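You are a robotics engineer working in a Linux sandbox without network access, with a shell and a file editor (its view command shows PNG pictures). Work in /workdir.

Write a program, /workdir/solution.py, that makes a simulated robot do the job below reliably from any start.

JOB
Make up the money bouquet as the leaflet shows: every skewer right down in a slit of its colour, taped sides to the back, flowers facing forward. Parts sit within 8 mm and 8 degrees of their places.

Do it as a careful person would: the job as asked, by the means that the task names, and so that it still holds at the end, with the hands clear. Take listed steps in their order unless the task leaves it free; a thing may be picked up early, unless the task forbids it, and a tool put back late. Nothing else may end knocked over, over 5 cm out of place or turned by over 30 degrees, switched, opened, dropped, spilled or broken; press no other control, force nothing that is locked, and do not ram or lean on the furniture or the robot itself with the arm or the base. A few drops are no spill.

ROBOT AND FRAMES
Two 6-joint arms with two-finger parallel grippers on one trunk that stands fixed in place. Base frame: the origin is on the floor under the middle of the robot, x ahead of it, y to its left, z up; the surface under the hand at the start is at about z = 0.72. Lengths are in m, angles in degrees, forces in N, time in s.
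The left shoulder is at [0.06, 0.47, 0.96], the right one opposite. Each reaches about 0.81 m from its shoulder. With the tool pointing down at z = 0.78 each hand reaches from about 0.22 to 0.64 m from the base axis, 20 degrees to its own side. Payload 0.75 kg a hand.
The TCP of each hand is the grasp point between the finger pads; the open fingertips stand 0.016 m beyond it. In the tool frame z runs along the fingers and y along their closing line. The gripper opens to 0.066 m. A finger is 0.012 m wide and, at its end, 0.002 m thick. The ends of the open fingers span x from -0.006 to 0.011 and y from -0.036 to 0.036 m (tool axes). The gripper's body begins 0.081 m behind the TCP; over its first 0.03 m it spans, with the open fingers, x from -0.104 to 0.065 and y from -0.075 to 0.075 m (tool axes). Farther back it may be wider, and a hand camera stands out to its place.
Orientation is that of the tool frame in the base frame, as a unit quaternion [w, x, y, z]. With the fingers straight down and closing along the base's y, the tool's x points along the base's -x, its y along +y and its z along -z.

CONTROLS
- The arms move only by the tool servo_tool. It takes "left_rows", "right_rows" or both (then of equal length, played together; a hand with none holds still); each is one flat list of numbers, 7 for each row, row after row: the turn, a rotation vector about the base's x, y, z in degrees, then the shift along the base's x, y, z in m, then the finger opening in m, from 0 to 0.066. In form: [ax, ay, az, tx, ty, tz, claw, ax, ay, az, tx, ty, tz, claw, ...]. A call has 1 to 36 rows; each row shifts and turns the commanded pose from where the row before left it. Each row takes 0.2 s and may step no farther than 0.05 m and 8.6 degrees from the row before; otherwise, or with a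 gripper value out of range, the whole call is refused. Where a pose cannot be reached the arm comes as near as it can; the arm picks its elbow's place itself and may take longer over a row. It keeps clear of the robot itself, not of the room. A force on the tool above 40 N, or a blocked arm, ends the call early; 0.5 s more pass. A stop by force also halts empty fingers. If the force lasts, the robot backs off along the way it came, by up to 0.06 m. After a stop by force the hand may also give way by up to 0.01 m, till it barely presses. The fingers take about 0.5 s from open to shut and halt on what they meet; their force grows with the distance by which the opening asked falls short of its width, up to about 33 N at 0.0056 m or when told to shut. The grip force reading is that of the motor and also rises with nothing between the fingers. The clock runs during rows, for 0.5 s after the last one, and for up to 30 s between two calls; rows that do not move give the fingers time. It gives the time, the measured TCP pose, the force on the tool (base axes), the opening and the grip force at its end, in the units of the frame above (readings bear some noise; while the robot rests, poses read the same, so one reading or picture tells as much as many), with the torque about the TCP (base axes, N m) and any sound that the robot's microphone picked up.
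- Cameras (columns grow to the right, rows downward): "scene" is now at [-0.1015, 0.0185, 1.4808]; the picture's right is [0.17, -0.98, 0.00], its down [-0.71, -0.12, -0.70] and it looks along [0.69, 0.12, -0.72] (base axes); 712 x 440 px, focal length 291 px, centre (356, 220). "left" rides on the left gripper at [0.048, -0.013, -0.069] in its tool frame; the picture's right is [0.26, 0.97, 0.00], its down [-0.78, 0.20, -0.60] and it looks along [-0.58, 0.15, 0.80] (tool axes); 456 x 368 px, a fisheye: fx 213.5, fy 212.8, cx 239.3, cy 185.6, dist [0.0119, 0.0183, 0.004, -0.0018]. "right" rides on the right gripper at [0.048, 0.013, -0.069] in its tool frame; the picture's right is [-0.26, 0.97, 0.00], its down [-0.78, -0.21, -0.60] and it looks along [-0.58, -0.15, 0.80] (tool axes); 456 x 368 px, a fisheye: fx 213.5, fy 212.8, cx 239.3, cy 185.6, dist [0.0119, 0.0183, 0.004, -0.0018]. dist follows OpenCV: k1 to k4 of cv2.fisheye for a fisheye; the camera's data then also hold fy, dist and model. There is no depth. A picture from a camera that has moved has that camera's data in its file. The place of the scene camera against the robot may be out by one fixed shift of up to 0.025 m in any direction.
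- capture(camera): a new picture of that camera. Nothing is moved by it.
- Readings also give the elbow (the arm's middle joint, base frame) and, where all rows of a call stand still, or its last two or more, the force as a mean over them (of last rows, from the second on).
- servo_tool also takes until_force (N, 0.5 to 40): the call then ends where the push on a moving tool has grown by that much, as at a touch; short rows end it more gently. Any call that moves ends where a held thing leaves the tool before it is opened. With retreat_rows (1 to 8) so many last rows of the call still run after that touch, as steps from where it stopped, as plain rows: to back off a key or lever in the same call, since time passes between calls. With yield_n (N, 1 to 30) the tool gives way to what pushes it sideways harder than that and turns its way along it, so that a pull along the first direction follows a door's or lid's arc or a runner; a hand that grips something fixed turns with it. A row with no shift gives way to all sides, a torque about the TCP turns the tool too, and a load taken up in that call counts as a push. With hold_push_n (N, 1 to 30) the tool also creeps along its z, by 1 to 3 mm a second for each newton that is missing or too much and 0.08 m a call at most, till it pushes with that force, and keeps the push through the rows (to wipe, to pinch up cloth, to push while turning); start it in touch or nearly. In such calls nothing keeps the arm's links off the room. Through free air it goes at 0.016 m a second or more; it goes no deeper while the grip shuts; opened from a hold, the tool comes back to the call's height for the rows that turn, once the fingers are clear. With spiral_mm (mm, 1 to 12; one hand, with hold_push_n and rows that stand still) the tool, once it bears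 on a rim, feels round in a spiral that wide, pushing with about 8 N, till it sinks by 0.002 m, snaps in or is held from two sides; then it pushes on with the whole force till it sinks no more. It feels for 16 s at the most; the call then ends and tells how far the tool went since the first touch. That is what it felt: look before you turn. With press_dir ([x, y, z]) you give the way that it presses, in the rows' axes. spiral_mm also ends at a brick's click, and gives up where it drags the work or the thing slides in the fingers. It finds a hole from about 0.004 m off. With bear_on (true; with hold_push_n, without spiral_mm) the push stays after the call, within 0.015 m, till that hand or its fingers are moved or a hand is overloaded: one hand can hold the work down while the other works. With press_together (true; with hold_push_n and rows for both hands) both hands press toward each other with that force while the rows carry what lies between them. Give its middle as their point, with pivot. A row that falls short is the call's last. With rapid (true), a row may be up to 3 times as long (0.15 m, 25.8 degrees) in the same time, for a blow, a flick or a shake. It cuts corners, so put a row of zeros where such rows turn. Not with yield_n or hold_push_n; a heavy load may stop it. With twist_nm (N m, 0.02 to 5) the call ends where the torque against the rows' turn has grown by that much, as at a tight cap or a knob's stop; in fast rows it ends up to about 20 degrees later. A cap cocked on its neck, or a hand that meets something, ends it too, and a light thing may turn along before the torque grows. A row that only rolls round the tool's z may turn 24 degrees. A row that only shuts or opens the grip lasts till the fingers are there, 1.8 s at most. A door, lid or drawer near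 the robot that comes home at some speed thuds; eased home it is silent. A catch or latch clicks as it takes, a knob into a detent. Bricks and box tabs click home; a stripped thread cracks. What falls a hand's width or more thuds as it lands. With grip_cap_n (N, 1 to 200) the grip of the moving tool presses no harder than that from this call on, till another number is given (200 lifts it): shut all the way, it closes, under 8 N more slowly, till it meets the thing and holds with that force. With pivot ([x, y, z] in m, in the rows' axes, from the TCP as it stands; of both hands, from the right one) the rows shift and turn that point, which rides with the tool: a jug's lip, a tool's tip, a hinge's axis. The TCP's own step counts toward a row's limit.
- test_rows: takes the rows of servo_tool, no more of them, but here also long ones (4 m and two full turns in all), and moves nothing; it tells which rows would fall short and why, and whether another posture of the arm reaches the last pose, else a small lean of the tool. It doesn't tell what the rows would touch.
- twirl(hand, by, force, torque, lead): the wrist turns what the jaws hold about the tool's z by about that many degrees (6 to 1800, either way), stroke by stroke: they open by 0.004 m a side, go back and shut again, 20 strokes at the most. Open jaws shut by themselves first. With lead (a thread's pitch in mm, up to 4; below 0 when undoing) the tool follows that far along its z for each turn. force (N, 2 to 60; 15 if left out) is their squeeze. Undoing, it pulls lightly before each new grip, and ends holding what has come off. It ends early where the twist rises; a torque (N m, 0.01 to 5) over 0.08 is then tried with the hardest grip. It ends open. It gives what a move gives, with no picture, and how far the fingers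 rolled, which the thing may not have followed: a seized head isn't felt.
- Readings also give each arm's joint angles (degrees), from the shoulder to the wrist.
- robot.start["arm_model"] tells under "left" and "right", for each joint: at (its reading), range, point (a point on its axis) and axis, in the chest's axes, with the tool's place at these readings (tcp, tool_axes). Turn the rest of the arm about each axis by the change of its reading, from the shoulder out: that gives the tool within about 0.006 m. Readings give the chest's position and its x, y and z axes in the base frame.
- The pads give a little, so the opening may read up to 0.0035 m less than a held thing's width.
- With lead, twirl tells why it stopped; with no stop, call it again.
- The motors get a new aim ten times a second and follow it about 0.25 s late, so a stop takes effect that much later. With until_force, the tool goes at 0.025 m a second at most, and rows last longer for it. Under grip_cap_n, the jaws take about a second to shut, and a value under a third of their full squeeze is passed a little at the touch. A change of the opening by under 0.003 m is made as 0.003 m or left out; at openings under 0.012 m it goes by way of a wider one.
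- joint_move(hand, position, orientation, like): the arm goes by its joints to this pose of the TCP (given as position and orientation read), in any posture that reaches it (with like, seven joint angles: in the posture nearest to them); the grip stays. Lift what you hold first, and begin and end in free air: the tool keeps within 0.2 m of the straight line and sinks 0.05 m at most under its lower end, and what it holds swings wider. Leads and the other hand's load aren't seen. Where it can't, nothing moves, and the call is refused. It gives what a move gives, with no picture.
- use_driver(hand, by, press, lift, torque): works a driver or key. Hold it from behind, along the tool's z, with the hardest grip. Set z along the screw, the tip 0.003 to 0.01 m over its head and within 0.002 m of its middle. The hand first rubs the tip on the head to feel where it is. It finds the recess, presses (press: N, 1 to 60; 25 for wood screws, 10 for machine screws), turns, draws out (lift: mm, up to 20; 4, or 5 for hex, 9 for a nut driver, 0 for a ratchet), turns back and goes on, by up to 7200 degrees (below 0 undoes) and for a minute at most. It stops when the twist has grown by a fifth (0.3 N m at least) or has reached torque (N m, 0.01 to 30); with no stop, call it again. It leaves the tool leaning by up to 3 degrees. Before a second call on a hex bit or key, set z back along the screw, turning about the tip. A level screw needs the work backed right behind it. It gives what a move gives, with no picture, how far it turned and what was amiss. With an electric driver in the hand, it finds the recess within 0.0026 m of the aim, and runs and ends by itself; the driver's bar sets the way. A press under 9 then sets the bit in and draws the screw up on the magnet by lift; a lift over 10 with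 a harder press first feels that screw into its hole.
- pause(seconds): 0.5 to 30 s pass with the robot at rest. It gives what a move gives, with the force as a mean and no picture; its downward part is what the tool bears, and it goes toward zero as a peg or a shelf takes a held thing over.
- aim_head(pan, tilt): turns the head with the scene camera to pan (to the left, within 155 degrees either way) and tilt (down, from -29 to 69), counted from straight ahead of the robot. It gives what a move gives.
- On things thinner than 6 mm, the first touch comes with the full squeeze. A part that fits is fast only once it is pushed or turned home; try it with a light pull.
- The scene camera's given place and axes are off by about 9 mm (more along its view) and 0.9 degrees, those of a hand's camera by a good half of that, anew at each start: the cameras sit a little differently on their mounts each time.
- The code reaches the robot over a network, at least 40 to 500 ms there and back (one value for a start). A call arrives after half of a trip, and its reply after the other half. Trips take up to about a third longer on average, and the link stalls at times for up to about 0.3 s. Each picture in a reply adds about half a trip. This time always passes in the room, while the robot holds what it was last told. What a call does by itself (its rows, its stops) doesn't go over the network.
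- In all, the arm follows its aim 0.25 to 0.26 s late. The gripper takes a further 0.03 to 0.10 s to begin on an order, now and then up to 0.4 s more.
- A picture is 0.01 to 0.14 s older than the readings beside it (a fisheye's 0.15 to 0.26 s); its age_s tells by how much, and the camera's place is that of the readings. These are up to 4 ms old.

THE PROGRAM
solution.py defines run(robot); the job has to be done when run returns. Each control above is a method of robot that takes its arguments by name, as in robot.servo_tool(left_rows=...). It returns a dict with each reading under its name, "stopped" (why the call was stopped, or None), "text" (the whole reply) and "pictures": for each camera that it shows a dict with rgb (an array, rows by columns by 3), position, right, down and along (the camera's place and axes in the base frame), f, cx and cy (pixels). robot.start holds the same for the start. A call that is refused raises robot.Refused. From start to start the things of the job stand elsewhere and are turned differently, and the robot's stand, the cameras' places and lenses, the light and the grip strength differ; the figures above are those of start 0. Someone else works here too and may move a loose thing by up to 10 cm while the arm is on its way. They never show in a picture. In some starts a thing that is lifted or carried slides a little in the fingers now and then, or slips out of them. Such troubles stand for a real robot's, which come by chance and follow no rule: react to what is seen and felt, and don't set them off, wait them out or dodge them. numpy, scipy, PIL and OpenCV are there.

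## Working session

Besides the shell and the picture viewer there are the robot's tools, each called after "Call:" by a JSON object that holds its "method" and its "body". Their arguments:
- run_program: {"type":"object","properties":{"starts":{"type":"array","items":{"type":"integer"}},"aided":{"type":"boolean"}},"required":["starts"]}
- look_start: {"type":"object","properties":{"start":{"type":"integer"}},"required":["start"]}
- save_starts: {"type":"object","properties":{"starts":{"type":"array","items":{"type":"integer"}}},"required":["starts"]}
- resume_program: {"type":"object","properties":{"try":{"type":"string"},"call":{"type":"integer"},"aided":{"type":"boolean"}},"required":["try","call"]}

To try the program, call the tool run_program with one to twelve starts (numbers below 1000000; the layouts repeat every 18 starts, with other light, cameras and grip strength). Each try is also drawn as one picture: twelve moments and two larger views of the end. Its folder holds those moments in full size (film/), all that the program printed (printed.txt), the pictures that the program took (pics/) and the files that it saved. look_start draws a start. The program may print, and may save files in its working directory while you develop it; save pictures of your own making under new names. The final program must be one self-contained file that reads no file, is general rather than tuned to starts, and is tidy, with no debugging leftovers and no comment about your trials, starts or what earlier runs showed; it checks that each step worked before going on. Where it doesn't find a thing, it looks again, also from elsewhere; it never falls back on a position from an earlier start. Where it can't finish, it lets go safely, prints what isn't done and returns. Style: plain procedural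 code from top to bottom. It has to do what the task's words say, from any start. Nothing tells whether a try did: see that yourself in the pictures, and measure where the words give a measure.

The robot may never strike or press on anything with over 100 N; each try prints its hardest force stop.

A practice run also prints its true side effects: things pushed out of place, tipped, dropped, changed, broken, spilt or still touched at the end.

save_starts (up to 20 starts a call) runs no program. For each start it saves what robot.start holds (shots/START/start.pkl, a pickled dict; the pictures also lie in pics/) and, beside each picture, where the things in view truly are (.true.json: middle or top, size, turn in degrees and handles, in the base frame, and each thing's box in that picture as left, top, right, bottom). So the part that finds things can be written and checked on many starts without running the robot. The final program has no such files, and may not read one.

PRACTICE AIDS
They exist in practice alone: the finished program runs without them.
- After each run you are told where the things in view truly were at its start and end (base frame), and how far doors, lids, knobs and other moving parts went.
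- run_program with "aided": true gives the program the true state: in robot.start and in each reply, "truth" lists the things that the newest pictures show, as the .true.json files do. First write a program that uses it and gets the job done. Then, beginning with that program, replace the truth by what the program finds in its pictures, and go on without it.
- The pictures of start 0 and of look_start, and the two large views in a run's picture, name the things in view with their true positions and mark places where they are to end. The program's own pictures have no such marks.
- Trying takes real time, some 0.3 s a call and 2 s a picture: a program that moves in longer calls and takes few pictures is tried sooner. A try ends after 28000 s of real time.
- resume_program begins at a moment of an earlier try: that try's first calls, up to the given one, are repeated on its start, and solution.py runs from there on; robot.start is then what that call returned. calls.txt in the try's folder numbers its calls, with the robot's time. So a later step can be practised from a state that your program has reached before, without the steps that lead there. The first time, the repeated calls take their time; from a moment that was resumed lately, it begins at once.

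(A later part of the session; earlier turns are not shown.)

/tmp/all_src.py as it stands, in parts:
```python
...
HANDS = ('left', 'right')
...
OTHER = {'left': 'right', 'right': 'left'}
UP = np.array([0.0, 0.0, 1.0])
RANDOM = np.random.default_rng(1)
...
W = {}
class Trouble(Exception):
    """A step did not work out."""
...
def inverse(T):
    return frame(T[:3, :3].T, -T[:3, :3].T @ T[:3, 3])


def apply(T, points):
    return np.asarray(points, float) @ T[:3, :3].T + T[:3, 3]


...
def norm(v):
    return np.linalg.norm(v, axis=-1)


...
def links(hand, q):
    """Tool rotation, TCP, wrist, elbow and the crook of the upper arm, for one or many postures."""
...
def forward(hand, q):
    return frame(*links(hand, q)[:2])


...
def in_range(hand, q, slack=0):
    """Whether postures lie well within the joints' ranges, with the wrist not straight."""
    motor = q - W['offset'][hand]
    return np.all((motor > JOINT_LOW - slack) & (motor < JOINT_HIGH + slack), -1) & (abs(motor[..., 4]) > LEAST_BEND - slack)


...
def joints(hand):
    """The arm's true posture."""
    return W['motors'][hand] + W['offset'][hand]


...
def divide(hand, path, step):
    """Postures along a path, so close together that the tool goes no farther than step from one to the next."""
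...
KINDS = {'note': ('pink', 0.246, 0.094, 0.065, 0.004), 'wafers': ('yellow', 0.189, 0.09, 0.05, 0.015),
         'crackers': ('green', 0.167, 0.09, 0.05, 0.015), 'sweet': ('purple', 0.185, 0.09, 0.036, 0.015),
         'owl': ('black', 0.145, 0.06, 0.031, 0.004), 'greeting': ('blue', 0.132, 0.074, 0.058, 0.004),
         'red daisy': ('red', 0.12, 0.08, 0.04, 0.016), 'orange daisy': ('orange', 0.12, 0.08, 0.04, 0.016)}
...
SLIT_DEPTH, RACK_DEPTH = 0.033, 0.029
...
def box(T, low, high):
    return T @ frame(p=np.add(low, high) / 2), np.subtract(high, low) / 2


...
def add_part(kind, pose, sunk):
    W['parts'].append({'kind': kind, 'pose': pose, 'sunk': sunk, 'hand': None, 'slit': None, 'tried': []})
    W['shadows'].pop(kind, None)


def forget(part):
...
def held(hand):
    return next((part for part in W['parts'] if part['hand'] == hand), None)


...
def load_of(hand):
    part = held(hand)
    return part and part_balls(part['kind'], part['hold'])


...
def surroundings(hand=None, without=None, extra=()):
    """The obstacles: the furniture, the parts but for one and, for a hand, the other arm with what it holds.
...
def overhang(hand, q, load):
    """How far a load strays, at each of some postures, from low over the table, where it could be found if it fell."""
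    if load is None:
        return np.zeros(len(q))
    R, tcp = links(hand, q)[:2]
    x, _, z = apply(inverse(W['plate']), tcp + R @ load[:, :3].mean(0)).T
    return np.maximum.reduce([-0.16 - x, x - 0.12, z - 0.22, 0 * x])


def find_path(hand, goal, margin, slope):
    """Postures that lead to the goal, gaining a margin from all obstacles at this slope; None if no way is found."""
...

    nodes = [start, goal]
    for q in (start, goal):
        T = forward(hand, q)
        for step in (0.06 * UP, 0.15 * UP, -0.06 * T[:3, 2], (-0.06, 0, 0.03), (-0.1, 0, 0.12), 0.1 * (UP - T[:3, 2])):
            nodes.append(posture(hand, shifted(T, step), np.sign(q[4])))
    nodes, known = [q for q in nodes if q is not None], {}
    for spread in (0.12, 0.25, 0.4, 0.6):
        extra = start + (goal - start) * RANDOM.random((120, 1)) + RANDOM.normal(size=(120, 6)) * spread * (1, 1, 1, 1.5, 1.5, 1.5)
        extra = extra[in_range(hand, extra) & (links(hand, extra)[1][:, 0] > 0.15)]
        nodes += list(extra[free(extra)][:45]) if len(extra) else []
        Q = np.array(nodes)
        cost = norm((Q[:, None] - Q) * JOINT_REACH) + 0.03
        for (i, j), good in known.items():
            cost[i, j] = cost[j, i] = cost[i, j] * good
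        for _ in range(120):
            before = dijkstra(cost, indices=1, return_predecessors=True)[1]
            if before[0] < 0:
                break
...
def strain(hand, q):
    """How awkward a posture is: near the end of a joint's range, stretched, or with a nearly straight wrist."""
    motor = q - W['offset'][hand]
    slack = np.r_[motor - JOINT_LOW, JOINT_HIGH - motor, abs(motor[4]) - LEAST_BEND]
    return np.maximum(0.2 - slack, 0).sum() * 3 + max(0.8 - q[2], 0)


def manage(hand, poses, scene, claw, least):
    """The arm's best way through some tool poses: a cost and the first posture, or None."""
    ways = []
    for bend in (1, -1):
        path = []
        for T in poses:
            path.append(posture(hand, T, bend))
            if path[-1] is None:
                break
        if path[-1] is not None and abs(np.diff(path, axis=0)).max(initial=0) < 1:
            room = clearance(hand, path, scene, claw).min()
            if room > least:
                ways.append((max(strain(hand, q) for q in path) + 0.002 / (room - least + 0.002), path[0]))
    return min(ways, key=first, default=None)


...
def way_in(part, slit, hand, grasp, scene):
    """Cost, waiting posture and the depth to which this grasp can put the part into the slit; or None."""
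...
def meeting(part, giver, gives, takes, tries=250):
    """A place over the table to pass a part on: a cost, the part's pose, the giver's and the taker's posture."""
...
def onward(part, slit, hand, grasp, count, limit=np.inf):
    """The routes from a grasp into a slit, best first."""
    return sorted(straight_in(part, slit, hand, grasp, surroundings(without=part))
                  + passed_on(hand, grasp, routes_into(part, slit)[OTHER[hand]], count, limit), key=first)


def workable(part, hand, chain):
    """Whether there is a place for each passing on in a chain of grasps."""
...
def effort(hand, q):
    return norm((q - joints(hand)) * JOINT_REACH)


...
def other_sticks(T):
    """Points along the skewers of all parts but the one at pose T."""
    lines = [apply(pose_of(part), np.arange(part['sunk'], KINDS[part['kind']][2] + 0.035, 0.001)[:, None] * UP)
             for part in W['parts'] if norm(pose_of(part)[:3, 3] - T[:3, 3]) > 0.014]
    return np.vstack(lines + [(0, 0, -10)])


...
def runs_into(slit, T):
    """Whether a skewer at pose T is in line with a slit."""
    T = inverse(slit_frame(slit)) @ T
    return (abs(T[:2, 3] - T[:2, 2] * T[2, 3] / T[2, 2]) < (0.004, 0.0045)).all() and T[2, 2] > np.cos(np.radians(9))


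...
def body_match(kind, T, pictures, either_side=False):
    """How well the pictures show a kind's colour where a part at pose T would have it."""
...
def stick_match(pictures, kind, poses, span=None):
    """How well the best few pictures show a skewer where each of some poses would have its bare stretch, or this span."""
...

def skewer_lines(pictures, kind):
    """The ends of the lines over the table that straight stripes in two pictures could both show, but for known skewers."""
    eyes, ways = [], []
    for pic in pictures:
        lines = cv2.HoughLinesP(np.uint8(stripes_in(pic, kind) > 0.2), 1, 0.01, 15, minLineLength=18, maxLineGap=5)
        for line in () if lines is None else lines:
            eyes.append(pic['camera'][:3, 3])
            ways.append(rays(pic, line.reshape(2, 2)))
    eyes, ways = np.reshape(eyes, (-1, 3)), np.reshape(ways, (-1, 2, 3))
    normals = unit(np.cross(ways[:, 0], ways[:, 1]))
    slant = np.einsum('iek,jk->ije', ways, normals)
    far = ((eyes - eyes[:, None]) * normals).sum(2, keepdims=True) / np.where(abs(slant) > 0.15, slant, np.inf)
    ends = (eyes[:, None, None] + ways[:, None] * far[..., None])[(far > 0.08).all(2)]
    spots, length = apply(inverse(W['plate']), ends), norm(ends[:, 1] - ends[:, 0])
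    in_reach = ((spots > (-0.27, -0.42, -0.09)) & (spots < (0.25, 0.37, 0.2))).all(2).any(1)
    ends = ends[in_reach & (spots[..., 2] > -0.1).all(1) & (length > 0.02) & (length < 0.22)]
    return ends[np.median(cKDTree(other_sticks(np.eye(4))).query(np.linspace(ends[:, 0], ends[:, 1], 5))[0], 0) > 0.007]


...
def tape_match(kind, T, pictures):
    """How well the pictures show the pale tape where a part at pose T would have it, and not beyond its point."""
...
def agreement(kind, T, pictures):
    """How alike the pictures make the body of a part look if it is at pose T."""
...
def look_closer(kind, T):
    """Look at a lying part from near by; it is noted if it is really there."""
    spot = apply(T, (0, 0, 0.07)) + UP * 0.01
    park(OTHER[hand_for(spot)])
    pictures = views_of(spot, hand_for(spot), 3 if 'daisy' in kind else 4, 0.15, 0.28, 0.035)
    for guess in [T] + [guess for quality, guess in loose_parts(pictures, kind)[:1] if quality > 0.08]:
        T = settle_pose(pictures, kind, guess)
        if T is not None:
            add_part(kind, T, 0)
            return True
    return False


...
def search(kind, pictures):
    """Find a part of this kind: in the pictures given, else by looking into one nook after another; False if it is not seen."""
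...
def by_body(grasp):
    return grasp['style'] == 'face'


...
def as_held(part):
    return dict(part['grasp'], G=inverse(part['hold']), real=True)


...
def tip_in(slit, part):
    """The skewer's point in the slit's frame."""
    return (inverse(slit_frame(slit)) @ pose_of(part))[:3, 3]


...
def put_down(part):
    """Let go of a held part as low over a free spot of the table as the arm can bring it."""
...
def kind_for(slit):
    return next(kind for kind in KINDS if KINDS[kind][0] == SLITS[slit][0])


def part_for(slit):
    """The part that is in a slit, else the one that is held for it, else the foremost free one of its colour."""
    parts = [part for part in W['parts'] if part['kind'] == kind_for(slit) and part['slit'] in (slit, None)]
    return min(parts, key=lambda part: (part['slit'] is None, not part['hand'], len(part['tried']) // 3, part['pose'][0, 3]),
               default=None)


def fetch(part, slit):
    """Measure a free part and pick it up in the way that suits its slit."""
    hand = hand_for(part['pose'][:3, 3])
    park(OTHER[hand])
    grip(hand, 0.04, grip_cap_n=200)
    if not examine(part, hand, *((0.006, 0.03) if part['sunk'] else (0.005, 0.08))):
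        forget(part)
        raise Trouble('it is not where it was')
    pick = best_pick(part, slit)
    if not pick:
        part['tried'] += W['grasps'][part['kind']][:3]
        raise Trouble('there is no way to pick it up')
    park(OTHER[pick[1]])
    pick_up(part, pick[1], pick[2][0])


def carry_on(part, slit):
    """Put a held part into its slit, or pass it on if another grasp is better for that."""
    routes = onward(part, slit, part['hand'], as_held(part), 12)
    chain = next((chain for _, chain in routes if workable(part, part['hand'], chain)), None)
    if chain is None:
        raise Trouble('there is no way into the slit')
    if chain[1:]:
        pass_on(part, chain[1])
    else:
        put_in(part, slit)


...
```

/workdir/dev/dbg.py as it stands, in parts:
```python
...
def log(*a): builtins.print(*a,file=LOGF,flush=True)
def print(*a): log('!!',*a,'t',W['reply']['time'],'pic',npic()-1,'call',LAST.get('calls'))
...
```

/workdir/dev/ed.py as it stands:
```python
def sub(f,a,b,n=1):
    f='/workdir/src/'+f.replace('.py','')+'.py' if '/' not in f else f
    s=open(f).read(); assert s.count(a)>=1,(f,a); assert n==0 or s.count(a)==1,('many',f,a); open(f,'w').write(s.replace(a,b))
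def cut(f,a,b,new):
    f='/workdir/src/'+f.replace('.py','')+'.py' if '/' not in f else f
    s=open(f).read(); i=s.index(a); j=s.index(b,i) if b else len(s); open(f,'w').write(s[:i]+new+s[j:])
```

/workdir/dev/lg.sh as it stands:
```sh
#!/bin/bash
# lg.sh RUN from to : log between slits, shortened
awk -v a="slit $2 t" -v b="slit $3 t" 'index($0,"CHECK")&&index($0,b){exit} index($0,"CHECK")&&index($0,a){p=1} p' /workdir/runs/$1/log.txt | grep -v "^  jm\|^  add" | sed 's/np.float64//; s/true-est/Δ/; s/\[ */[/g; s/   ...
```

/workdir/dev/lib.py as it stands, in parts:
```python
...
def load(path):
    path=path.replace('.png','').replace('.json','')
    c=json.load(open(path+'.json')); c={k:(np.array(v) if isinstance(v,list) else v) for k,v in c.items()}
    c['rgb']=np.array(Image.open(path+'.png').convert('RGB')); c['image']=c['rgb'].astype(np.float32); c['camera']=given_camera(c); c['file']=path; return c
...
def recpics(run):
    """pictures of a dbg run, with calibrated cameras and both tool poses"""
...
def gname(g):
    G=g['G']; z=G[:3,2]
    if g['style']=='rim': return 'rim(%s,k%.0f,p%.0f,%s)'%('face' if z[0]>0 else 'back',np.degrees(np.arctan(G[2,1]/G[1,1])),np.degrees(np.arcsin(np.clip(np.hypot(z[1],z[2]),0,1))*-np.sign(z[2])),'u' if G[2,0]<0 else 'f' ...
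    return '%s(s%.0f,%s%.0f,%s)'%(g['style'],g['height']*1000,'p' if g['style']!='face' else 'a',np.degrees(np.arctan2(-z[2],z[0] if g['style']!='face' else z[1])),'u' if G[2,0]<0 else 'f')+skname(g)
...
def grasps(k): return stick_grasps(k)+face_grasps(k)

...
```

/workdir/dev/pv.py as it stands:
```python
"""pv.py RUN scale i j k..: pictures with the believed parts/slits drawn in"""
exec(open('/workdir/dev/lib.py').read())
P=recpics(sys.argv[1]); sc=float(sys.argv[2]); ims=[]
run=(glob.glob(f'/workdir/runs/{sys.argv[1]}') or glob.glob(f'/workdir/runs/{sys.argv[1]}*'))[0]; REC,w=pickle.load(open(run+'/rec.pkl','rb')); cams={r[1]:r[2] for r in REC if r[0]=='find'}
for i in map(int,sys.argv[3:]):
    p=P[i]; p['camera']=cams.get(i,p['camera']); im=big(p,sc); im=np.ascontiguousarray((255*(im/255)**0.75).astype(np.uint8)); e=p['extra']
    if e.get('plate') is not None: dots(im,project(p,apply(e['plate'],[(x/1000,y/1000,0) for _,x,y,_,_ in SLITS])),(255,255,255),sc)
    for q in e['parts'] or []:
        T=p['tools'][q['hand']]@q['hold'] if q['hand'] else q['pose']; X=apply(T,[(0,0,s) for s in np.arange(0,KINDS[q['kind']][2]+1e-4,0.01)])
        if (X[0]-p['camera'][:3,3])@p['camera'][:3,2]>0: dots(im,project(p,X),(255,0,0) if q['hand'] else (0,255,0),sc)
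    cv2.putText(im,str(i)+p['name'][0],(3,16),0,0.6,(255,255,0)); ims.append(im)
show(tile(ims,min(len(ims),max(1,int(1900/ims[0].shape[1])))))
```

```bash
cd /workdir && for s in 61 62 63 64 66 67 68 69 70 71 78; do echo == $s; grep -E "^  (loose|settle)" runs/039_start$s/log.txt | grep -B1 "settle" | grep -v "^--" | paste - - | sed 's/true-est/Δ/; s/\[ */[/g; s/  */ /g; s/loose //; s/ tilt.*//' | sed -E 's/\] [0-9.]+ \[[^]]*\] pic/] pic/' | cut -c1-140 | head -7; done
```

```text
== 61
 red daisy 3 0.29 [-103.2 88.9 -64. ] pic 39	 settle ('down', 'roll -0 body 0.40', 'Δ [1.6 -0.8 1.5]
 orange daisy 3 0.07 [174.5 -161.6 -52. ] pic 42	 settle False
 orange daisy 3 0.05 [-40. 0.4 -76. ] pic 45	 settle False
 orange daisy 3 pic 51	 settle False
 orange daisy 3 0.05 [-55.5 56.5 -64. ] pic 54	 settle False
 orange daisy 3 0.12 [174.6 -153.6 -64. ] pic 60	 settle False
 settle ('UP', 'roll -0 body 0.27', 'Δ [3.6 -0.4 -0.9]
== 62
 red daisy 3 0.19 [-159.6 -80.7 -76. ] pic 39	 settle ('down', 'roll -1 body 0.42', 'Δ [3.2 -3.1 -1.7]
 orange daisy 3 0.28 [-95.4 -120.4 -64. ] pic 42	 settle ('down', 'roll 0 body 0.38', 'Δ [2.1 -1.5 1.2]
 note 4 0.14 [30.3 22.6 9.3] pic 70	 settle ('UP', 'roll 16 body 0.21', 'Δ [-14.3 -16.1 -18. ]
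 note 4 0.13 [-135.8 95.2 -69.1] pic 145	 settle ('UP', 'roll -0 body 0.24', 'Δ [1.6 -1.3 0.9]
 note 4 0.19 [-82.4 74.7 -61. ] pic 226	 settle ('down', 'roll -4 body 0.15', 'Δ [2.1 -1.7 -3.1]
 note 4 0.17 [-89.5 68.8 -70.7] pic 255	 settle False
 settle False	 note 4 0.18 [-84.3 74.6 -64. ] pic 259
== 63
 red daisy 3 0.23 [-61.4 -280.6 -28. ] pic 39	 settle ('down', 'roll 0 body 0.39', 'Δ [-0.3 -1.1 4.5]
 orange daisy 3 0.25 [-128.7 78.8 -64. ] pic 42	 settle ('down', 'roll 0 body 0.38', 'Δ [1.7 1.5 1.2]
 note 4 0.19 [-166. -15.2 -66.2] pic 53	 settle ('down', 'roll 0 body 0.32', 'Δ [2.5 -2. 8. ]
== 64
 red daisy 3 0.29 [-207.2 -208.8 -64. ] pic 39	 settle ('down', 'roll -0 body 0.36', 'Δ [-1.5 1.9 3.3]
 orange daisy 3 0.26 [-120.5 143.5 -64. ] pic 42	 settle ('down', 'roll 0 body 0.36', 'Δ [1.6 0.4 1.1]
 note 4 0.19 [-165.5 168.5 -67. ] pic 51	 settle ('down', 'roll -20 body 0.17', 'Δ [2.2 0.8 0.8]
 wafers 4 0.19 [15.4 21.5 88.9] pic 110	 settle ('down', 'roll -18 body 0.27', 'Δ [-0.4 1.4 -3.4]
== 66
 red daisy 3 0.28 [-184. 2.1 -64. ] pic 39	 settle ('down', 'roll -0 body 0.37', 'Δ [4.7 -3.5 0.2]
 orange daisy 3 0.26 [-177. -86. -64.] pic 42	 settle ('down', 'roll -0 body 0.33', 'Δ [4.3 -4.1 1.2]
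 orange daisy 3 0.26 [-167.8 17.9 -52. ] pic 208	 settle ('down', 'roll -1 body 0.38', 'Δ [6.5 0.1 0.9]
 orange daisy 3 0.25 [-80.7 -63.1 -40. ] pic 243	 settle ('UP', 'roll -4 body 0.37', 'Δ [33.9 0.2 26.8]
 orange daisy 3 0.24 [-80.4 -39.1 -40. ] pic 268	 settle ('UP', 'roll -0 body 0.23', 'Δ [-5. -3.2 -3.7]
 orange daisy 3 0.23 [-80.5 -47.1 -52. ] pic 274	 settle ('UP', 'roll -0 body 0.29', 'Δ [-4.5 -0.3 -2.6]
== 67
 red daisy 3 0.22 [-160.6 -70.7 -64. ] pic 39	 settle ('down', 'roll 0 body 0.42', 'Δ [2.1 -1.7 1.6]
 orange daisy 3 0.26 [-34.4 -311.7 -28. ] pic 42	 settle ('down', 'roll 2 body 0.44', 'Δ [3.9 0.2 4.7]
 note 4 0.19 [-56.8 170.7 -45.5] pic 88	 settle ('down', 'roll 0 body 0.41', 'Δ [1.4 0.6 0.2]
 wafers 4 0.10 [35.5 -17. -25.5] pic 112	 settle ('UP', 'roll 1 body 0.01', 'Δ [204.7 -100.3 -854.8]
 wafers 4 0.10 [106. -285.7 -151.4] pic 124	 settle ('UP', 'roll 0 body 0.01', 'Δ [204.2 -102. -837.9]
 wafers 4 0.13 [-66.4 -233.1 59.7] pic 157	 settle ('down', 'roll 1 body 0.01', 'Δ [207.3 -98.9 -834.2]
 wafers 4 0.16 [13.1 -234.6 56.1] pic 168	 settle False
== 68
 red daisy 3 0.24 [-152. -127.9 -64. ] pic 37	 settle False
 settle ('down', 'roll -0 body 0.40', 'Δ [2.6 -0.3 1.4]
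 settle ('down', 'roll -0 body 0.29', 'Δ [3.4 -1.3 -0.6]
 settle ('down', 'roll -1 body 0.27', 'Δ [2.5 1.4 0.3]
 settle False	 settle ('UP', 'roll 40 body 0.36', 'Δ [1.2 -0.6 1.6]
== 69
 red daisy 3 0.29 [-135.2 -81.4 -64. ] pic 39	 settle ('down', 'roll -0 body 0.43', 'Δ [0.4 0.8 2.9]
 orange daisy 3 0.27 [-161.1 110.4 -64. ] pic 42	 settle ('down', 'roll -0 body 0.41', 'Δ [3.1 3.5 1.3]
 sweet 4 0.19 [-155.8 -58.3 -74.8] pic 121	 settle ('UP', 'roll -0 body 0.33', 'Δ [1.6 2.4 1. ]
== 70
 red daisy 3 0.20 [178.1 -318.9 -76. ] pic 39	 settle ('down', 'roll 0 body 0.37', 'Δ [-0.2 1. 0.1]
 orange daisy 3 0.26 [-158.8 -185. -64. ] pic 42	 settle ('down', 'roll -0 body 0.29', 'Δ [1.5 0.9 1.7]
 note 4 0.20 [-86.2 85.9 -76.4] pic 83	 settle ('UP', 'roll 10 body 0.40', 'Δ [1.1 1.2 0.4]
 red daisy 3 0.27 [-145.1 167.1 -64. ] pic 187	 settle ('down', 'roll 0 body 0.43', 'Δ [0.7 2.4 3.2]
== 71
 red daisy 3 0.28 [-98.9 -230.8 -40. ] pic 37	 settle ('down', 'roll 0 body 0.41', 'Δ [1.2 0.7 1.9]
 orange daisy 3 0.27 [-97.8 -142.8 -64. ] pic 40	 settle ('down', 'roll -0 body 0.32', 'Δ [0.2 -0.4 2.2]
 note 4 0.18 [-164.5 224.1 -32.2] pic 58	 settle ('down', 'roll -15 body 0.29', 'Δ [-7. 11.3 -1.1]
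 sweet 4 0.19 [-8.2 -164.4 -51.8] pic 135	 settle ('down', 'roll 0 body 0.00', 'Δ [-0.5 2.1 -0.8]
== 78
 red daisy 3 0.29 [138.9 -334.8 -64. ] pic 39	 settle ('down', 'roll 0 body 0.39', 'Δ [-2.9 1.8 1.1]
 orange daisy 3 0.26 [-136.3 30.8 -64. ] pic 42	 settle ('down', 'roll 0 body 0.19', 'Δ [2.5 3. 2.3]
 sweet 4 0.18 [-108.5 -116.6 -77.2] pic 116	 settle ('down', 'roll 24 body 0.00', 'Δ [1. 4.4 5.6]
 sweet 4 0.18 [-162.7 -89.6 -75.7] pic 261	 settle ('down', 'roll -0 body 0.00', 'Δ [1.3 1.3 3.2]
 red daisy 0 pic 338	 settle False
 red daisy 0 pic 380	 settle False
```

```bash
cd /workdir && cat > dev/e6.py <<'EOF'
exec(open('/workdir/dev/lib.py').read())
import re
for s in sys.argv[1:]:
    run='039_start'+s; P=recpics(run); L=open('/workdir/runs/%s/log.txt'%run).read().splitlines(); last=None
    for l in L:
        m=re.match(r'  loose (.*?) (\d+) .*pic (\d+)',l)
        if m: last=m.group(1),int(m.group(2)),int(m.group(3))
        if l.startswith('  settle (') and 'daisy' not in last[0]:
            kind,n,i=last; pics=P[i-n+1:i+1]; err=re.search(r'true-est \[(.*?)\]',l); err=norm(np.array(err.group(1).split(),float)) if err else 999
            new=[p for p in P[i+1]['extra']['parts'] if p['kind']==kind and not p['sunk']]
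            if not new: continue
            T=new[-1]['pose']; W['parts']=P[i]['extra']['parts']
            line=apply(T,np.linspace(0,KINDS[kind][2],8)[:,None]*UP)
            each=sorted(round(float(stick_match([p],kind,T[None])[0]),2) for p in pics)
            print(s,kind,i,'err %4.0f'%err,'stick %.2f'%stick_match(pics,kind,T[None])[0],each,'body %.2f tape %.2f agree %.2f'%(body_match(kind,T,pics,True),tape_match(kind,T,pics),agreement(kind,T,pics)),'other %.0f'%(1000*np.median(cKDTree(other_sticks(np.eye(4))).query(line)[0])),'tip',(apply(inverse(W['plate']),T[:3,3])*1000).round())
EOF
export OPENBLAS_NUM_THREADS=1; python3 dev/e6.py 61 63 64 68 69 70 & python3 dev/e6.py 67 71 78 > /tmp/o2; wait; cat /tmp/o2; bash dev/lg.sh 039_start62 1 2 140 | sed -n 8,42p
```

```text
67 note 88 err    2 stick 0.30 [0.28, 0.3, 0.3, 0.3] body 0.41 tape 0.40 agree 0.67 other 144 tip [-112.   85.  -41.]
67 wafers 112 err  885 stick 0.24 [0.01, 0.18, 0.24, 0.3] body 0.01 tape 0.40 agree 0.03 other 3 tip [  16. -225.  -35.]
67 wafers 124 err  868 stick 0.27 [0.07, 0.24, 0.29, 0.3] body 0.01 tape 0.40 agree 0.10 other 3 tip [  16. -225.  -52.]
67 wafers 157 err  865 stick 0.25 [0.05, 0.24, 0.25, 0.26] body 0.01 tape 0.40 agree 0.38 other 3 tip [  18. -226.  -55.]
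67 wafers 168 err  874 stick 0.27 [0.21, 0.22, 0.3, 0.3] body 0.01 tape 0.37 agree 0.00 other 3 tip [  20. -226.  -44.]
67 wafers 205 err  880 stick 0.25 [0.17, 0.19, 0.26, 0.3] body 0.01 tape 0.40 agree 0.24 other 3 tip [  16. -226.  -39.]
67 sweet 271 err    2 stick 0.23 [0.23, 0.23, 0.23, 0.24] body 0.25 tape 0.00 agree 0.23 other 3 tip [  20. -226.  -72.]
67 sweet 286 err   15 stick 0.19 [0.0, 0.04, 0.26, 0.28] body 0.17 tape 0.00 agree 0.31 other 6 tip [  23. -231.  -59.]
67 sweet 307 err   23 stick 0.25 [0.0, 0.22, 0.23, 0.29] body 0.02 tape 0.40 agree 0.17 other 2 tip [  19. -226.  -49.]
71 note 58 err   13 stick 0.30 [0.16, 0.3, 0.3, 0.3] body 0.29 tape 0.00 agree 0.23 other 113 tip [-94. 162. -90.]
71 sweet 135 err    2 stick 0.30 [0.2, 0.3, 0.3, 0.3] body 0.00 tape 0.40 agree 0.69 other 98 tip [  65. -238.  -29.]
78 sweet 116 err    7 stick 0.27 [0.19, 0.21, 0.3, 0.3] body 0.00 tape 0.40 agree 0.47 other 141 tip [-213. -110.  -81.]
78 sweet 261 err    4 stick 0.29 [0.22, 0.28, 0.29, 0.3] body 0.00 tape 0.40 agree 0.49 other 85 tip [-75. -50. -77.]
 examine r True pic 60-61 rot [0.1 -0.3] tip [0.3 -0. -0.6] sd 0.4 0.7 33 Δ [1.2 -1.6 0.9] tilt 18/19 yaw -86
 enter False [1.3 0.1 9.6] [1.3 -1.9 7.7] [2. -2.5 7.1] [1.1 -0.9 3.9] [1.1 -0.9 2.7] [-0.3 1.4 1.9] [-1.4 1.3 1.2] [-2.6 1.1 0.6] [-1.6 0.9
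 slide to 16: 13 15 aside [-0.6 0.8]
 examine r True pic 62-63 rot [0. 1.4] tip [-1.8 0.4 0.1] sd 0.4 0.8 33 Δ [2.5 -1.8 0.6] tilt 20/20 yaw -87
DROP note front(s54,p40,u) tip [28.1 23.7 6.4] top [81. 89.3 237.5]
!! pink slit: it has slipped out of the fingers t 803.3 pic 63 call 364
 loose note 0 pic 63
 loose note 3 0.17 [52.7 61.1 90.5] 0.16 [48.6 59.4 90. ] pic 66
 loose note 4 0.14 [30.3 22.6 9.3] 0.12 [56.5 52.6 84. ] pic 70
 settle ('UP', 'roll 16 body 0.21', 'Δ [-14.3 -16.1 -18. ] tilt 21/29 yaw -87')
 examine l True pic 71-72 rot [-0.1 -0.9] tip [0. -1.7 -0. ] sd 0.4 6.0 22 Δ [1.8 -1.3 2. ] tilt 1/1 yaw -90
 PICK note ('left', 2.6, 'face(s226,a60,u) > face(s151,a165,f) > front(s54,p25,u)')
 grip l 0.0002 30.1
 slide to 18: -16 -2 11 18 aside [0.8 -1.7]
 PASS l face(s226,a60,u) > face(s151,a165,f) call 412
 examine r True pic 73-74 rot [0.6 -0.1] tip [2.3 -1.8 0. ] sd 0.4 0.6 33 Δ [2.4 -2.7 1.2] tilt 22/22 yaw 114
 grip r 0.0031 30.1
 PASS r face(s151,a165,f) > front(s54,p25,u) call 435
 examine l True pic 75-77 75x rot [-0.5 -1.1] tip [2.4 1.3 -2.4] sd 0.3 0.7 33 Δ [0.7 -0.7 1.3] tilt 46/47 yaw 125
 grip l 0.0049 29.8
 PASS l front(s54,p25,u) > face(s151,a165,f) call 461
 examine r True pic 78-79 rot [-0.2 1.4] tip [1.1 0.1 -0.5] sd 0.4 0.6 32 Δ [-0.4 1.6 2.8] tilt 91/93 yaw 86
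 grip r 0.0029 30.1
 PASS r face(s151,a165,f) > front(s54,p25,u) call 480
 examine l True pic 80-82 80x rot [0.5 -1.8] tip [2.9 -2.3 2.7] sd 0.4 0.5 33 Δ [1.1 -1.7 0.4] tilt 58/58 yaw 138
 grip l 0.0049 30.2
 PASS l front(s54,p25,u) > face(s151,a15,f) call 506
 examine r True pic 83-84 rot [0.1 -0.6] tip [0.5 -0. 2.4] sd 0.4 0.7 23 Δ [2.1 0.2 -1.9] tilt 46/45 yaw -88
 grip r 0.0031 30.1
 PASS r face(s151,a15,f) > front(s54,p25,u) call 524
 examine l True pic 85-87 85x rot [0.3 0.8] tip [-0.4 -0.1 -2.6] sd 0.6 0.5 33 Δ [1. 1.2 0.8] tilt 44/44 yaw -158
 grip l 0.0049 29.9
 PASS l front(s54,p25,u) > face(s151,a165,f) call 551
 examine r True pic 88-89 rot [-0. -0.] tip [0.5 -0. 1.2] sd 0.4 0.7 23 Δ [2. 1.6 1.3] tilt 73/74 yaw 107
 grip r 0.0031 30.4
```

```bash
cd /workdir && python3 dev/pv.py 039_start78 1 122 123 124 125 126 127 && python3 - <<'EOF'
import pickle
REC,w=pickle.load(open('/workdir/runs/039_start78/rec.pkl','rb'))
P=[r for r in REC if r[0]=='pic']
for i in range(122,130): print(i,P[i][4]['claws'],[(t['tilt'],t['yaw']) for t in P[i][4]['truth'] if 'purple sweet on' in t['name']])
EOF
grep -h "  grip" runs/03[2-9]_start*/log.txt | awk '{printf "%.4f\n", int($3*2000)/2000}' | sort | uniq -c | head -20
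```

```text
122 {'left': 0.0221, 'right': 0.0223} [(86, 85.0)]
123 {'left': 0.0221, 'right': 0.0051} [(89, -119.0)]
124 {'left': 0.0221, 'right': 0.0051} [(89, -119.0)]
125 {'left': 0.0221, 'right': 0.0051} [(112, -79.0)]
126 {'left': 0.0221, 'right': 0.0051} [(112, -79.0)]
127 {'left': 0.0016, 'right': 0.0217} [(66, -45.0)]
128 {'left': 0.0016, 'right': 0.0217} [(66, -45.0)]
129 {'left': 0.0398, 'right': 0.0018} [(21, 0.0)]
    166 0.0000
      1 0.0005
      8 0.0015
      1 0.0020
     32 0.0025
     58 0.0030
      4 0.0035
      3 0.0040
    433 0.0045
    150 0.0050
      6 0.0055
      1 0.0075
      2 0.0095
      1 0.0100
      2 0.0105
      2 0.0110
     40 0.0115
     25 0.0120
     63 0.0125
     10 0.0130
```

View /workdir/pics/z.png

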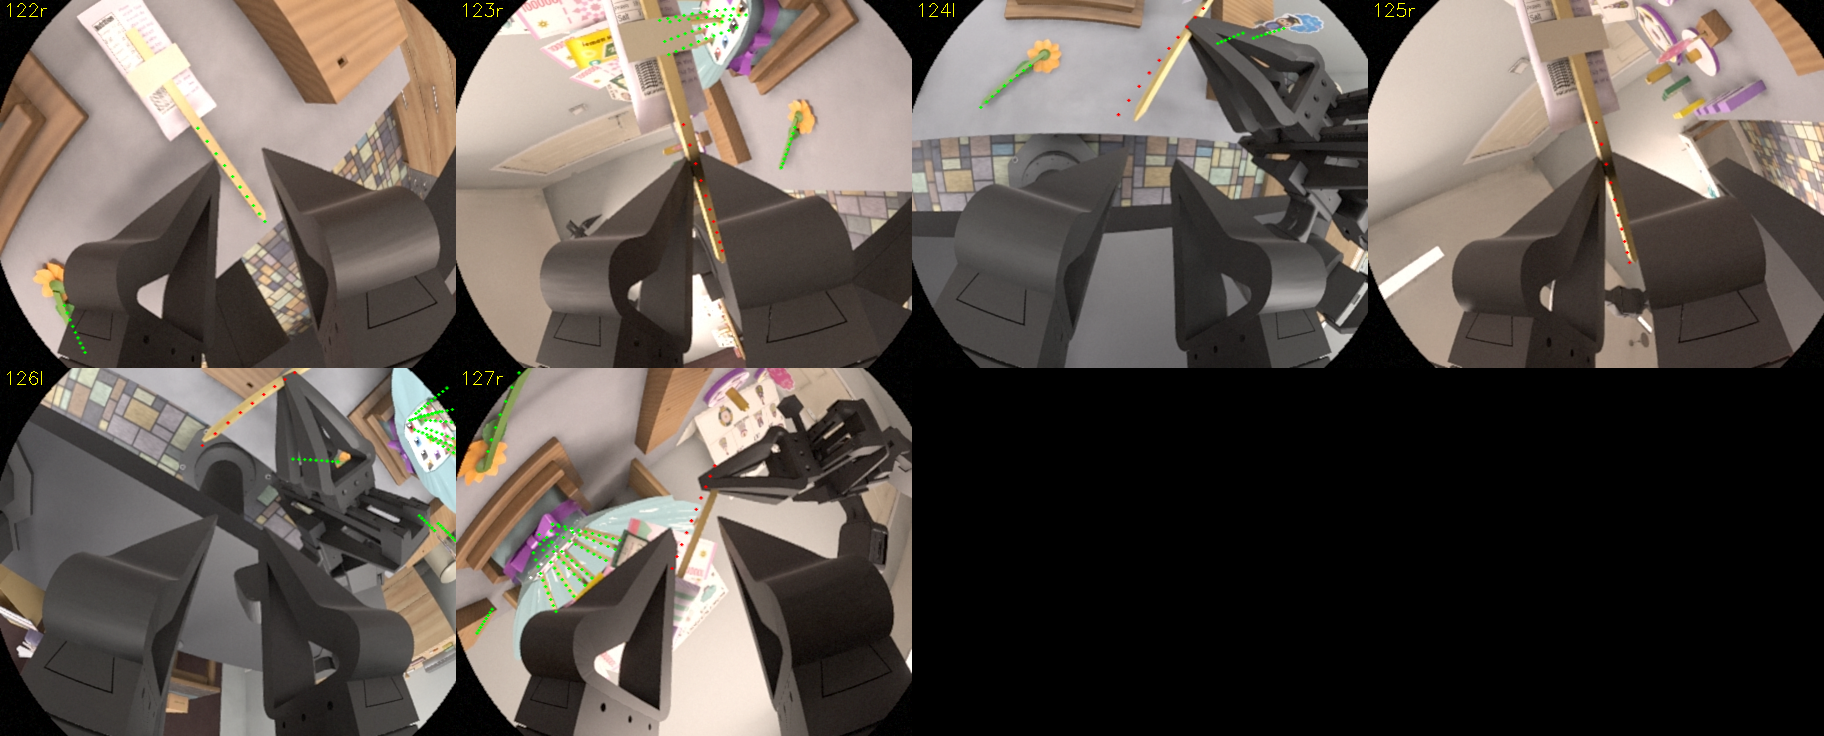

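```bash
cd /workdir && python3 - <<'EOF'
exec(open('/workdir/dev/ed.py').read())
sub('h_find',"""    return ends[np.median(cKDTree(other_sticks(np.eye(4))).query(np.linspace(ends[:, 0], ends[:, 1], 5))[0], 0) > 0.007]
""","""    return ends[unclaimed(ends[:, 0], ends[:, 1])]
""")
sub('h_find','''def skewer_lines(pictures, kind):''','''def unclaimed(begin, end):
    """Whether lines between these points keep clear of the skewers that are known."""
    return np.median(cKDTree(other_sticks(np.eye(4))).query(np.linspace(begin, end, 5))[0], 0) > 0.007


def skewer_lines(pictures, kind):''')
sub('h_find',"""        if T is not None:
            add_part(kind, T, 0)""","""        if T is not None and unclaimed(T[:3, 3], apply(T, UP * KINDS[kind][2])):
            add_part(kind, T, 0)""")
sub('d_room',"""    W['shadows'].pop(kind, None)
""","""    W['shadows'].pop(kind, None)
    W.pop('routes', None)
""")
sub('j_job',"""    \"\"\"The part that is in a slit, else the one that is held for it, else the foremost free one of its colour.\"\"\"""","""    \"\"\"The part that is in a slit, else one of its colour: the one that is held, one that lies, or the foremost.\"\"\"""")
sub('j_job',"""    return min(parts, key=lambda part: (part['slit'] is None, not part['hand'], len(part['tried']) // 3, part['pose'][0, 3]),
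               default=None)""","""    return min(parts, default=None, key=lambda part: (
        part['slit'] is None, not part['hand'], len(part['tried']) // 3, part['sunk'], part['pose'][0, 3]))""")
sub('j_job',"""        raise Trouble('it is not where it was')
    pick =""","""        raise Trouble('it is not where it was')
    if runs_into(slit, part['pose']) and tip_in(slit, part)[2] < 0.01:
        part.update(slit=slit, sunk=SLIT_DEPTH / 2, last_hand=hand)
        return
    pick =""")
sub('j_job',"""    routes = onward(part, slit, part['hand'], as_held(part), 12)""","""    if not by_body(part['grasp']) and 0.001 < W['reply'][part['hand'] + '_opening'] < 0.003:
        put_down(part)
        raise Trouble('the skewer has rolled over between the fingers')
    routes = onward(part, slit, part['hand'], as_held(part), 12)""")
EOF
cat > dev/e7.py <<'EOF'
exec(open('/workdir/dev/lib.py').read())
def centre(hand,q,load):
    R, tcp = links(hand, q)[:2]; return apply(inverse(W['plate']), tcp + R @ load[:, :3].mean(0))
_over=overhang
def over2(hand,q,load):
    if load is None: return np.zeros(len(q))
    return np.maximum(_over(hand,q,load),abs(centre(hand,q,load)[:,1])-0.3)
tot=np.zeros((2,5))
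for run in sys.argv[1:]:
    REC,w=pickle.load(open('/workdir/runs/%s/rec.pkl'%run,'rb')); W.update(w)
    k=[n for n,r in enumerate(REC) if r[0]=='pic']
    for a,b in zip(k,k[1:]):
        ea,e=REC[a][4],REC[b][4]
        ha=[p for p in ea['parts'] or [] if p['hand']]; hb=[p for p in e['parts'] or [] if p['hand']]
        if ha or not hb: continue
        h=hb[0]['hand']; M=[r for r in REC[a:b] if r[0]=='move' and r[1]==h]
        small=[i for i,r in enumerate(M) if 0.002<forward(h,r[3])[2,3]-forward(h,r[2])[2,3]<0.032 and norm(forward(h,r[3])[:2,3]-forward(h,r[2])[:2,3])<0.006 and norm((forward(h,r[2])@hb[0]['hold'])[:2,3]-hb[0]['pose'][:2,3])<0.03]
        if not small: continue
        W.update(parts=e['parts'],motors=dict(e['motors']),plate=e['plate'],reply={x+'_opening':e['claws'][x] for x in HANDS},shadows={},bound_for={x:[] for x in HANDS})
        goal=joints(h); W['motors'][h]=M[small[-1]][5]; W['motors'][OTHER[h]]=np.radians([21,-36,113,-23,84,50]); load=load_of(h); out=[]
        for v,f in enumerate((_over,over2)):
            overhang=f; t=time.time()
            for n,(m,s) in enumerate(((0.032, 0.35), (0.025, 0.2), (0.018, 0.2), (0.015, 0.15), (0.012, 0.1))):
                path=find_path(h,goal,m,s)
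                if path: break
            if path:
                c=centre(h,np.array(divide(h,path,0.03)),load); bad=((c[:,1]<-0.335)|(c[:,1]>0.36)|(c[:,0]<-0.2)).sum()
                out.append('m%d n%d bad%d %.0fs'%(n,len(c),bad,time.time()-t)); tot[v]+=1,n,len(c),bad,time.time()-t
            else: out.append('none')
        if 'bad0' not in out[0] or out[0][:2]!=out[1][:2]: print(run,h,hb[0]['kind'],gname(hb[0]['grasp']),out,flush=True)
print(tot)
EOF
export OPENBLAS_NUM_THREADS=1; python3 dev/e7.py 036_start30 036_start32 036_start33 039_start64 039_start65 & python3 dev/e7.py 036_start34 036_start35 039_start69 039_start70 039_start71 > /tmp/o2; wait; cat /tmp/o2
```

```text
Traceback (most recent call last):
  File "/workdir/dev/e7.py", line 24, in <module>
    path=find_path(h,goal,m,s)
  File "/tmp/all_src.py", line 763, in find_path
    start, scene, claw, load = joints(hand), surroundings(hand), W['reply'][hand + '_opening'], load_of(hand)
                                             ~~~~~~~~~~~~^^^^^^
  File "/tmp/all_src.py", line 703, in surroundings
    boxes = sum(W['shadows'].values(), furniture()) + list(extra)
                                       ~~~~~~~~~^^
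  File "/tmp/all_src.py", line 695, in furniture
    return boxes + W['racks'] + W['unexplored']
                                ~^^^^^^^^^^^^^^
KeyError: 'unexplored'
Traceback (most recent call last):
  File "/workdir/dev/e7.py", line 24, in <module>
    path=find_path(h,goal,m,s)
  File "/tmp/all_src.py", line 763, in find_path
    start, scene, claw, load = joints(hand), surroundings(hand), W['reply'][hand + '_opening'], load_of(hand)
                                             ~~~~~~~~~~~~^^^^^^
  File "/tmp/all_src.py", line 703, in surroundings
    boxes = sum(W['shadows'].values(), furniture()) + list(extra)
                                       ~~~~~~~~~^^
  File "/tmp/all_src.py", line 695, in furniture
    return boxes + W['racks'] + W['unexplored']
                                ~^^^^^^^^^^^^^^
KeyError: 'unexplored'
```

```bash
cd /workdir && sed -i "s/'rb')); W.update(w)$/'rb')); W.update(w); W['unexplored'] = [box(W['plate'], (-0.25, 0.37, -0.1), (0.3, 1, 0.06))]/" dev/e7.py; export OPENBLAS_NUM_THREADS=1; python3 dev/e7.py 036_start30 036_start32 036_start33 039_start64 039_start65 & python3 dev/e7.py 036_start34 036_start35 039_start69 039_start70 039_start71 > /tmp/o2; wait; cat /tmp/o2
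```

```text
036_start30 left note face(s151,a150,u) ['m1 n53 bad0 1s', 'm0 n56 bad0 1s']
036_start30 right wafers face(s156,a60,u) ['m0 n37 bad18 2s', 'm1 n32 bad0 2s']
036_start32 right wafers face(s156,a60,u) ['m1 n64 bad18 5s', 'm2 n55 bad0 4s']
036_start32 right crackers face(s134,a30,f) ['none', 'none']
036_start32 right sweet face(s152,a60,u) ['m3 n53 bad10 10s', 'm0 n70 bad0 1s']
036_start33 right wafers face(s156,a60,u) ['none', 'm1 n51 bad0 4s']
039_start64 left note tips(s39,p170,u)<0,0> ['m1 n37 bad0 1s', 'm2 n37 bad0 1s']
039_start64 right crackers face(s134,a45,u) ['m0 n40 bad5 2s', 'm0 n48 bad0 2s']
039_start64 right red daisy edge(s48,p-140,f) ['m0 n80 bad7 0s', 'm1 n49 bad9 1s']
039_start65 right wafers face(s156,a60,u) ['m2 n37 bad0 8s', 'none']
039_start65 right crackers face(s134,a30,f) ['m4 n78 bad0 21s', 'm3 n70 bad0 12s']
039_start65 right sweet face(s152,a60,u) ['m3 n45 bad0 15s', 'm0 n48 bad0 2s']
039_start65 right orange daisy edge(s58,p-180,u) ['m0 n43 bad0 0s', 'm1 n44 bad0 0s']
[[  58.     22.   2127.     58.     89.99]
 [  58.     18.   2147.     21.     55.06]]
036_start34 left note face(s151,a150,u) ['m3 n46 bad0 2s', 'm1 n43 bad0 2s']
036_start34 right wafers face(s156,a60,u) ['m0 n30 bad14 1s', 'm2 n29 bad0 4s']
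036_start34 right crackers face(s134,a45,u) ['m0 n39 bad6 1s', 'm0 n34 bad0 0s']
036_start34 right red daisy edge(s18,p-140,f) ['m0 n38 bad4 1s', 'm0 n42 bad9 0s']
036_start35 left note face(s226,a150,f) ['m3 n138 bad91 5s', 'none']
036_start35 left note face(s226,a90,u) ['m3 n76 bad0 4s', 'm2 n75 bad0 3s']
036_start35 right wafers face(s156,a60,u) ['m0 n90 bad40 2s', 'm3 n75 bad0 7s']
036_start35 right crackers face(s134,a30,f) ['none', 'none']
039_start69 right wafers face(s156,a60,u) ['m1 n74 bad37 4s', 'none']
039_start69 right crackers face(s134,a45,u) ['m3 n21 bad0 8s', 'm0 n31 bad0 1s']
039_start69 right sweet tips(s39,p20,f)<-15,0> ['m2 n72 bad7 1s', 'm2 n77 bad0 1s']
039_start70 right wafers face(s156,a75,u) ['m0 n47 bad15 2s', 'm1 n38 bad0 2s']
039_start70 right crackers face(s134,a45,u) ['m1 n49 bad0 6s', 'm0 n47 bad0 1s']
039_start70 right red daisy edge(s18,p-140,f) ['m0 n38 bad2 1s', 'm0 n51 bad2 2s']
039_start71 left note tips(s23,p150,u)<0,0> ['m1 n25 bad14 0s', 'm1 n27 bad18 0s']
039_start71 left note face(s151,a150,u) ['m1 n49 bad0 1s', 'm2 n30 bad0 1s']
039_start71 right wafers face(s156,a75,u) ['none', 'none']
039_start71 right crackers face(s134,a30,f) ['none', 'none']
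039_start71 right sweet edge(s18,p-120,f) ['none', 'none']
039_start71 right orange daisy edge(s58,p-180,u) ['m1 n26 bad0 0s', 'm0 n33 bad0 0s']
[[  57.     23.   2189.    230.     66.65]
 [  55.     18.   1964.     29.     44.66]]
```

```bash
cd /workdir && python3 - <<'EOF'
exec(open('/workdir/dev/ed.py').read())
sub('d_room',"""    x, _, z = apply(inverse(W['plate']), tcp + R @ load[:, :3].mean(0)).T
    return np.maximum.reduce([-0.16 - x, x - 0.12, z - 0.22, 0 * x])""","""    x, y, z = apply(inverse(W['plate']), tcp + R @ load[:, :3].mean(0)).T
    return np.maximum.reduce([-0.16 - x, x - 0.12, abs(y) - 0.3, z - 0.22, 0 * x])""")
sub('d_room',"""        extra = start + (goal - start) * RANDOM.random((120, 1)) + RANDOM.normal(size=(120, 6)) * spread * (1, 1, 1, 1.5, 1.5, 1.5)
        extra = extra[in_range(hand, extra) & (links(hand, extra)[1][:, 0] > 0.15)]
""","""        extra = start + (goal - start) * RANDOM.random((2000, 1)) + RANDOM.normal(size=(2000, 6)) * spread * (1, 1, 1, 1.5, 1.5, 1.5)
        extra = extra[in_range(hand, extra) & (links(hand, extra)[1][:, 0] > 0.15) & (overhang(hand, extra, load) < leeway)][:160]
""")
EOF
cat > dev/e8.py <<'EOF'
exec(open('/workdir/dev/lib.py').read())
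def centre(hand,q,load):
    R, tcp = links(hand, q)[:2]; return apply(inverse(W['plate']), tcp + R @ load[:, :3].mean(0))
tot=np.zeros(8); G={k:grasps(k) for k in KINDS}
for run in sys.argv[1:]:
    REC,w=pickle.load(open('/workdir/runs/%s/rec.pkl'%run,'rb')); W.update(w); W['unexplored'] = [box(W['plate'], (-0.25, 0.37, -0.1), (0.3, 1, 0.06))]; W['grasps']=G
    k=[n for n,r in enumerate(REC) if r[0]=='pic']; out=[]
    for a,b in zip(k,k[1:]):
        ea,e=REC[a][4],REC[b][4]
        ha=[p for p in ea['parts'] or [] if p['hand']]; hb=[p for p in e['parts'] or [] if p['hand']]
        if ha or not hb: continue
        part=hb[0]; h=part['hand']; M=[r for r in REC[a:b] if r[0]=='move' and r[1]==h]
        small=[i for i,r in enumerate(M) if 0.002<forward(h,r[3])[2,3]-forward(h,r[2])[2,3]<0.032 and norm(forward(h,r[3])[:2,3]-forward(h,r[2])[:2,3])<0.006 and norm((forward(h,r[2])@part['hold'])[:2,3]-part['pose'][:2,3])<0.03]
        if not small: continue
        W.update(parts=e['parts'],motors=dict(e['motors']),plate=e['plate'],reply={x+'_opening':e['claws'][x] for x in HANDS},shadows={},bound_for={x:[] for x in HANDS}); W.pop('routes',None)
        W['motors'][h]=M[small[-1]][5]; W['motors'][OTHER[h]]=np.radians([21,-36,113,-23,84,50]); load=load_of(h)
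        slit=sum(p['slit'] is not None for p in W['parts'])
        if kind_for(slit)!=part['kind']: continue
        routes = onward(part, slit, h, as_held(part), 12)
        chain = next((chain for _, chain in routes if workable(part, h, chain)), None)
        if not chain: out.append('nochain'); continue
        place=meeting(part,h,as_held(part),chain[1]) if chain[1:] else way_in(part,slit,h,as_held(part),surroundings(without=part))
        if not place: out.append('noplace'); continue
        goal=place[2] if chain[1:] else place[1]; t=time.time()
        for n,(m,s) in enumerate(((0.032, 0.35), (0.025, 0.2), (0.018, 0.2), (0.015, 0.15), (0.012, 0.1))):
            path=find_path(h,goal,m,s)
            if path: break
        flip=goal[4]*joints(h)[4]<0
        if path:
            c=centre(h,np.array(divide(h,path,0.03)),load); bad=((c[:,1]<-0.335)|(c[:,1]>0.36)|(c[:,0]<-0.2)).sum()
            out.append('m%d/%d%s'%(n,len(c),'f'*int(flip))); tot+=1,n,len(c),bad,time.time()-t,flip,strain(h,goal),strain(OTHER[h],place[3]) if chain[1:] else 0
        else: out.append('NONE')
    print(run,*out,flush=True)
print(tot)
EOF
export OPENBLAS_NUM_THREADS=1; python3 dev/e8.py 036_start30 036_start32 036_start33 039_start65 & python3 dev/e8.py 036_start35 039_start69 039_start70 039_start71 > /tmp/o2; wait; cat /tmp/o2
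python3 - <<'EOF'
exec(open('/workdir/dev/ed.py').read())
sub('e_route',"""                ways.append((max(strain(hand, q) for q in path) + 0.002 / (room - least + 0.002), path[0]))""","""                swing = 0.4 * effort(hand, path[0]) + 0.15 * (bend * joints(hand)[4] < 0) if held(hand) else 0
                ways.append((max(strain(hand, q) for q in path) + 0.002 / (room - least + 0.002) + swing, path[0]))""")
EOF
python3 dev/e8.py 036_start30 036_start32 036_start33 039_start65 & python3 dev/e8.py 036_start35 039_start69 039_start70 039_start71 > /tmp/o2; wait; cat /tmp/o2
```

```text
036_start30 m0/80f m0/27f m0/59f m1/34f m1/32 m1/33 NONE m0/59 m0/13 m0/43f m1/26f m0/36
036_start32 m0/63 m0/64 NONE m0/34 m1/11 NONE NONE m0/33f m0/12 m2/32f m0/41 m0/67
036_start33 m0/15 m0/32f m0/24 m0/27 m2/33f NONE m1/36 m0/22 m0/12 m0/41f m0/21 m0/18
039_start65 m0/55f m4/64f m0/9 m0/27 m1/23 m4/23 m4/23 m0/33 m0/11 m2/36f m0/69 m0/34f
[  43.     25.   1487.      8.    124.41   15.      0.02    0.  ]
036_start35 m0/27f m0/68f m0/52 m0/15 m1/15 NONE NONE m0/25 m0/11 m3/25f m0/21 m0/57
039_start69 m1/61f m0/16 m0/31 m0/21 m1/14 NONE NONE m0/14 m0/13 m1/36f m0/16 m0/20
039_start70 m0/30f m0/30f m0/20 m0/20 m0/24f m3/38 m0/35 m0/23 m0/15 m0/40f m0/26 m0/43f m0/22f
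039_start71 m0/17 m1/38f NONE m0/20 NONE NONE m4/68 m1/90 m0/14 m0/34f m0/29f m0/26
[  42.     16.   1260.     48.     98.71   14.      0.22    0.  ]
Still running in the background as job /tmp/bash_jobs.1000/b1a296b4a04b (pid 4685).
```

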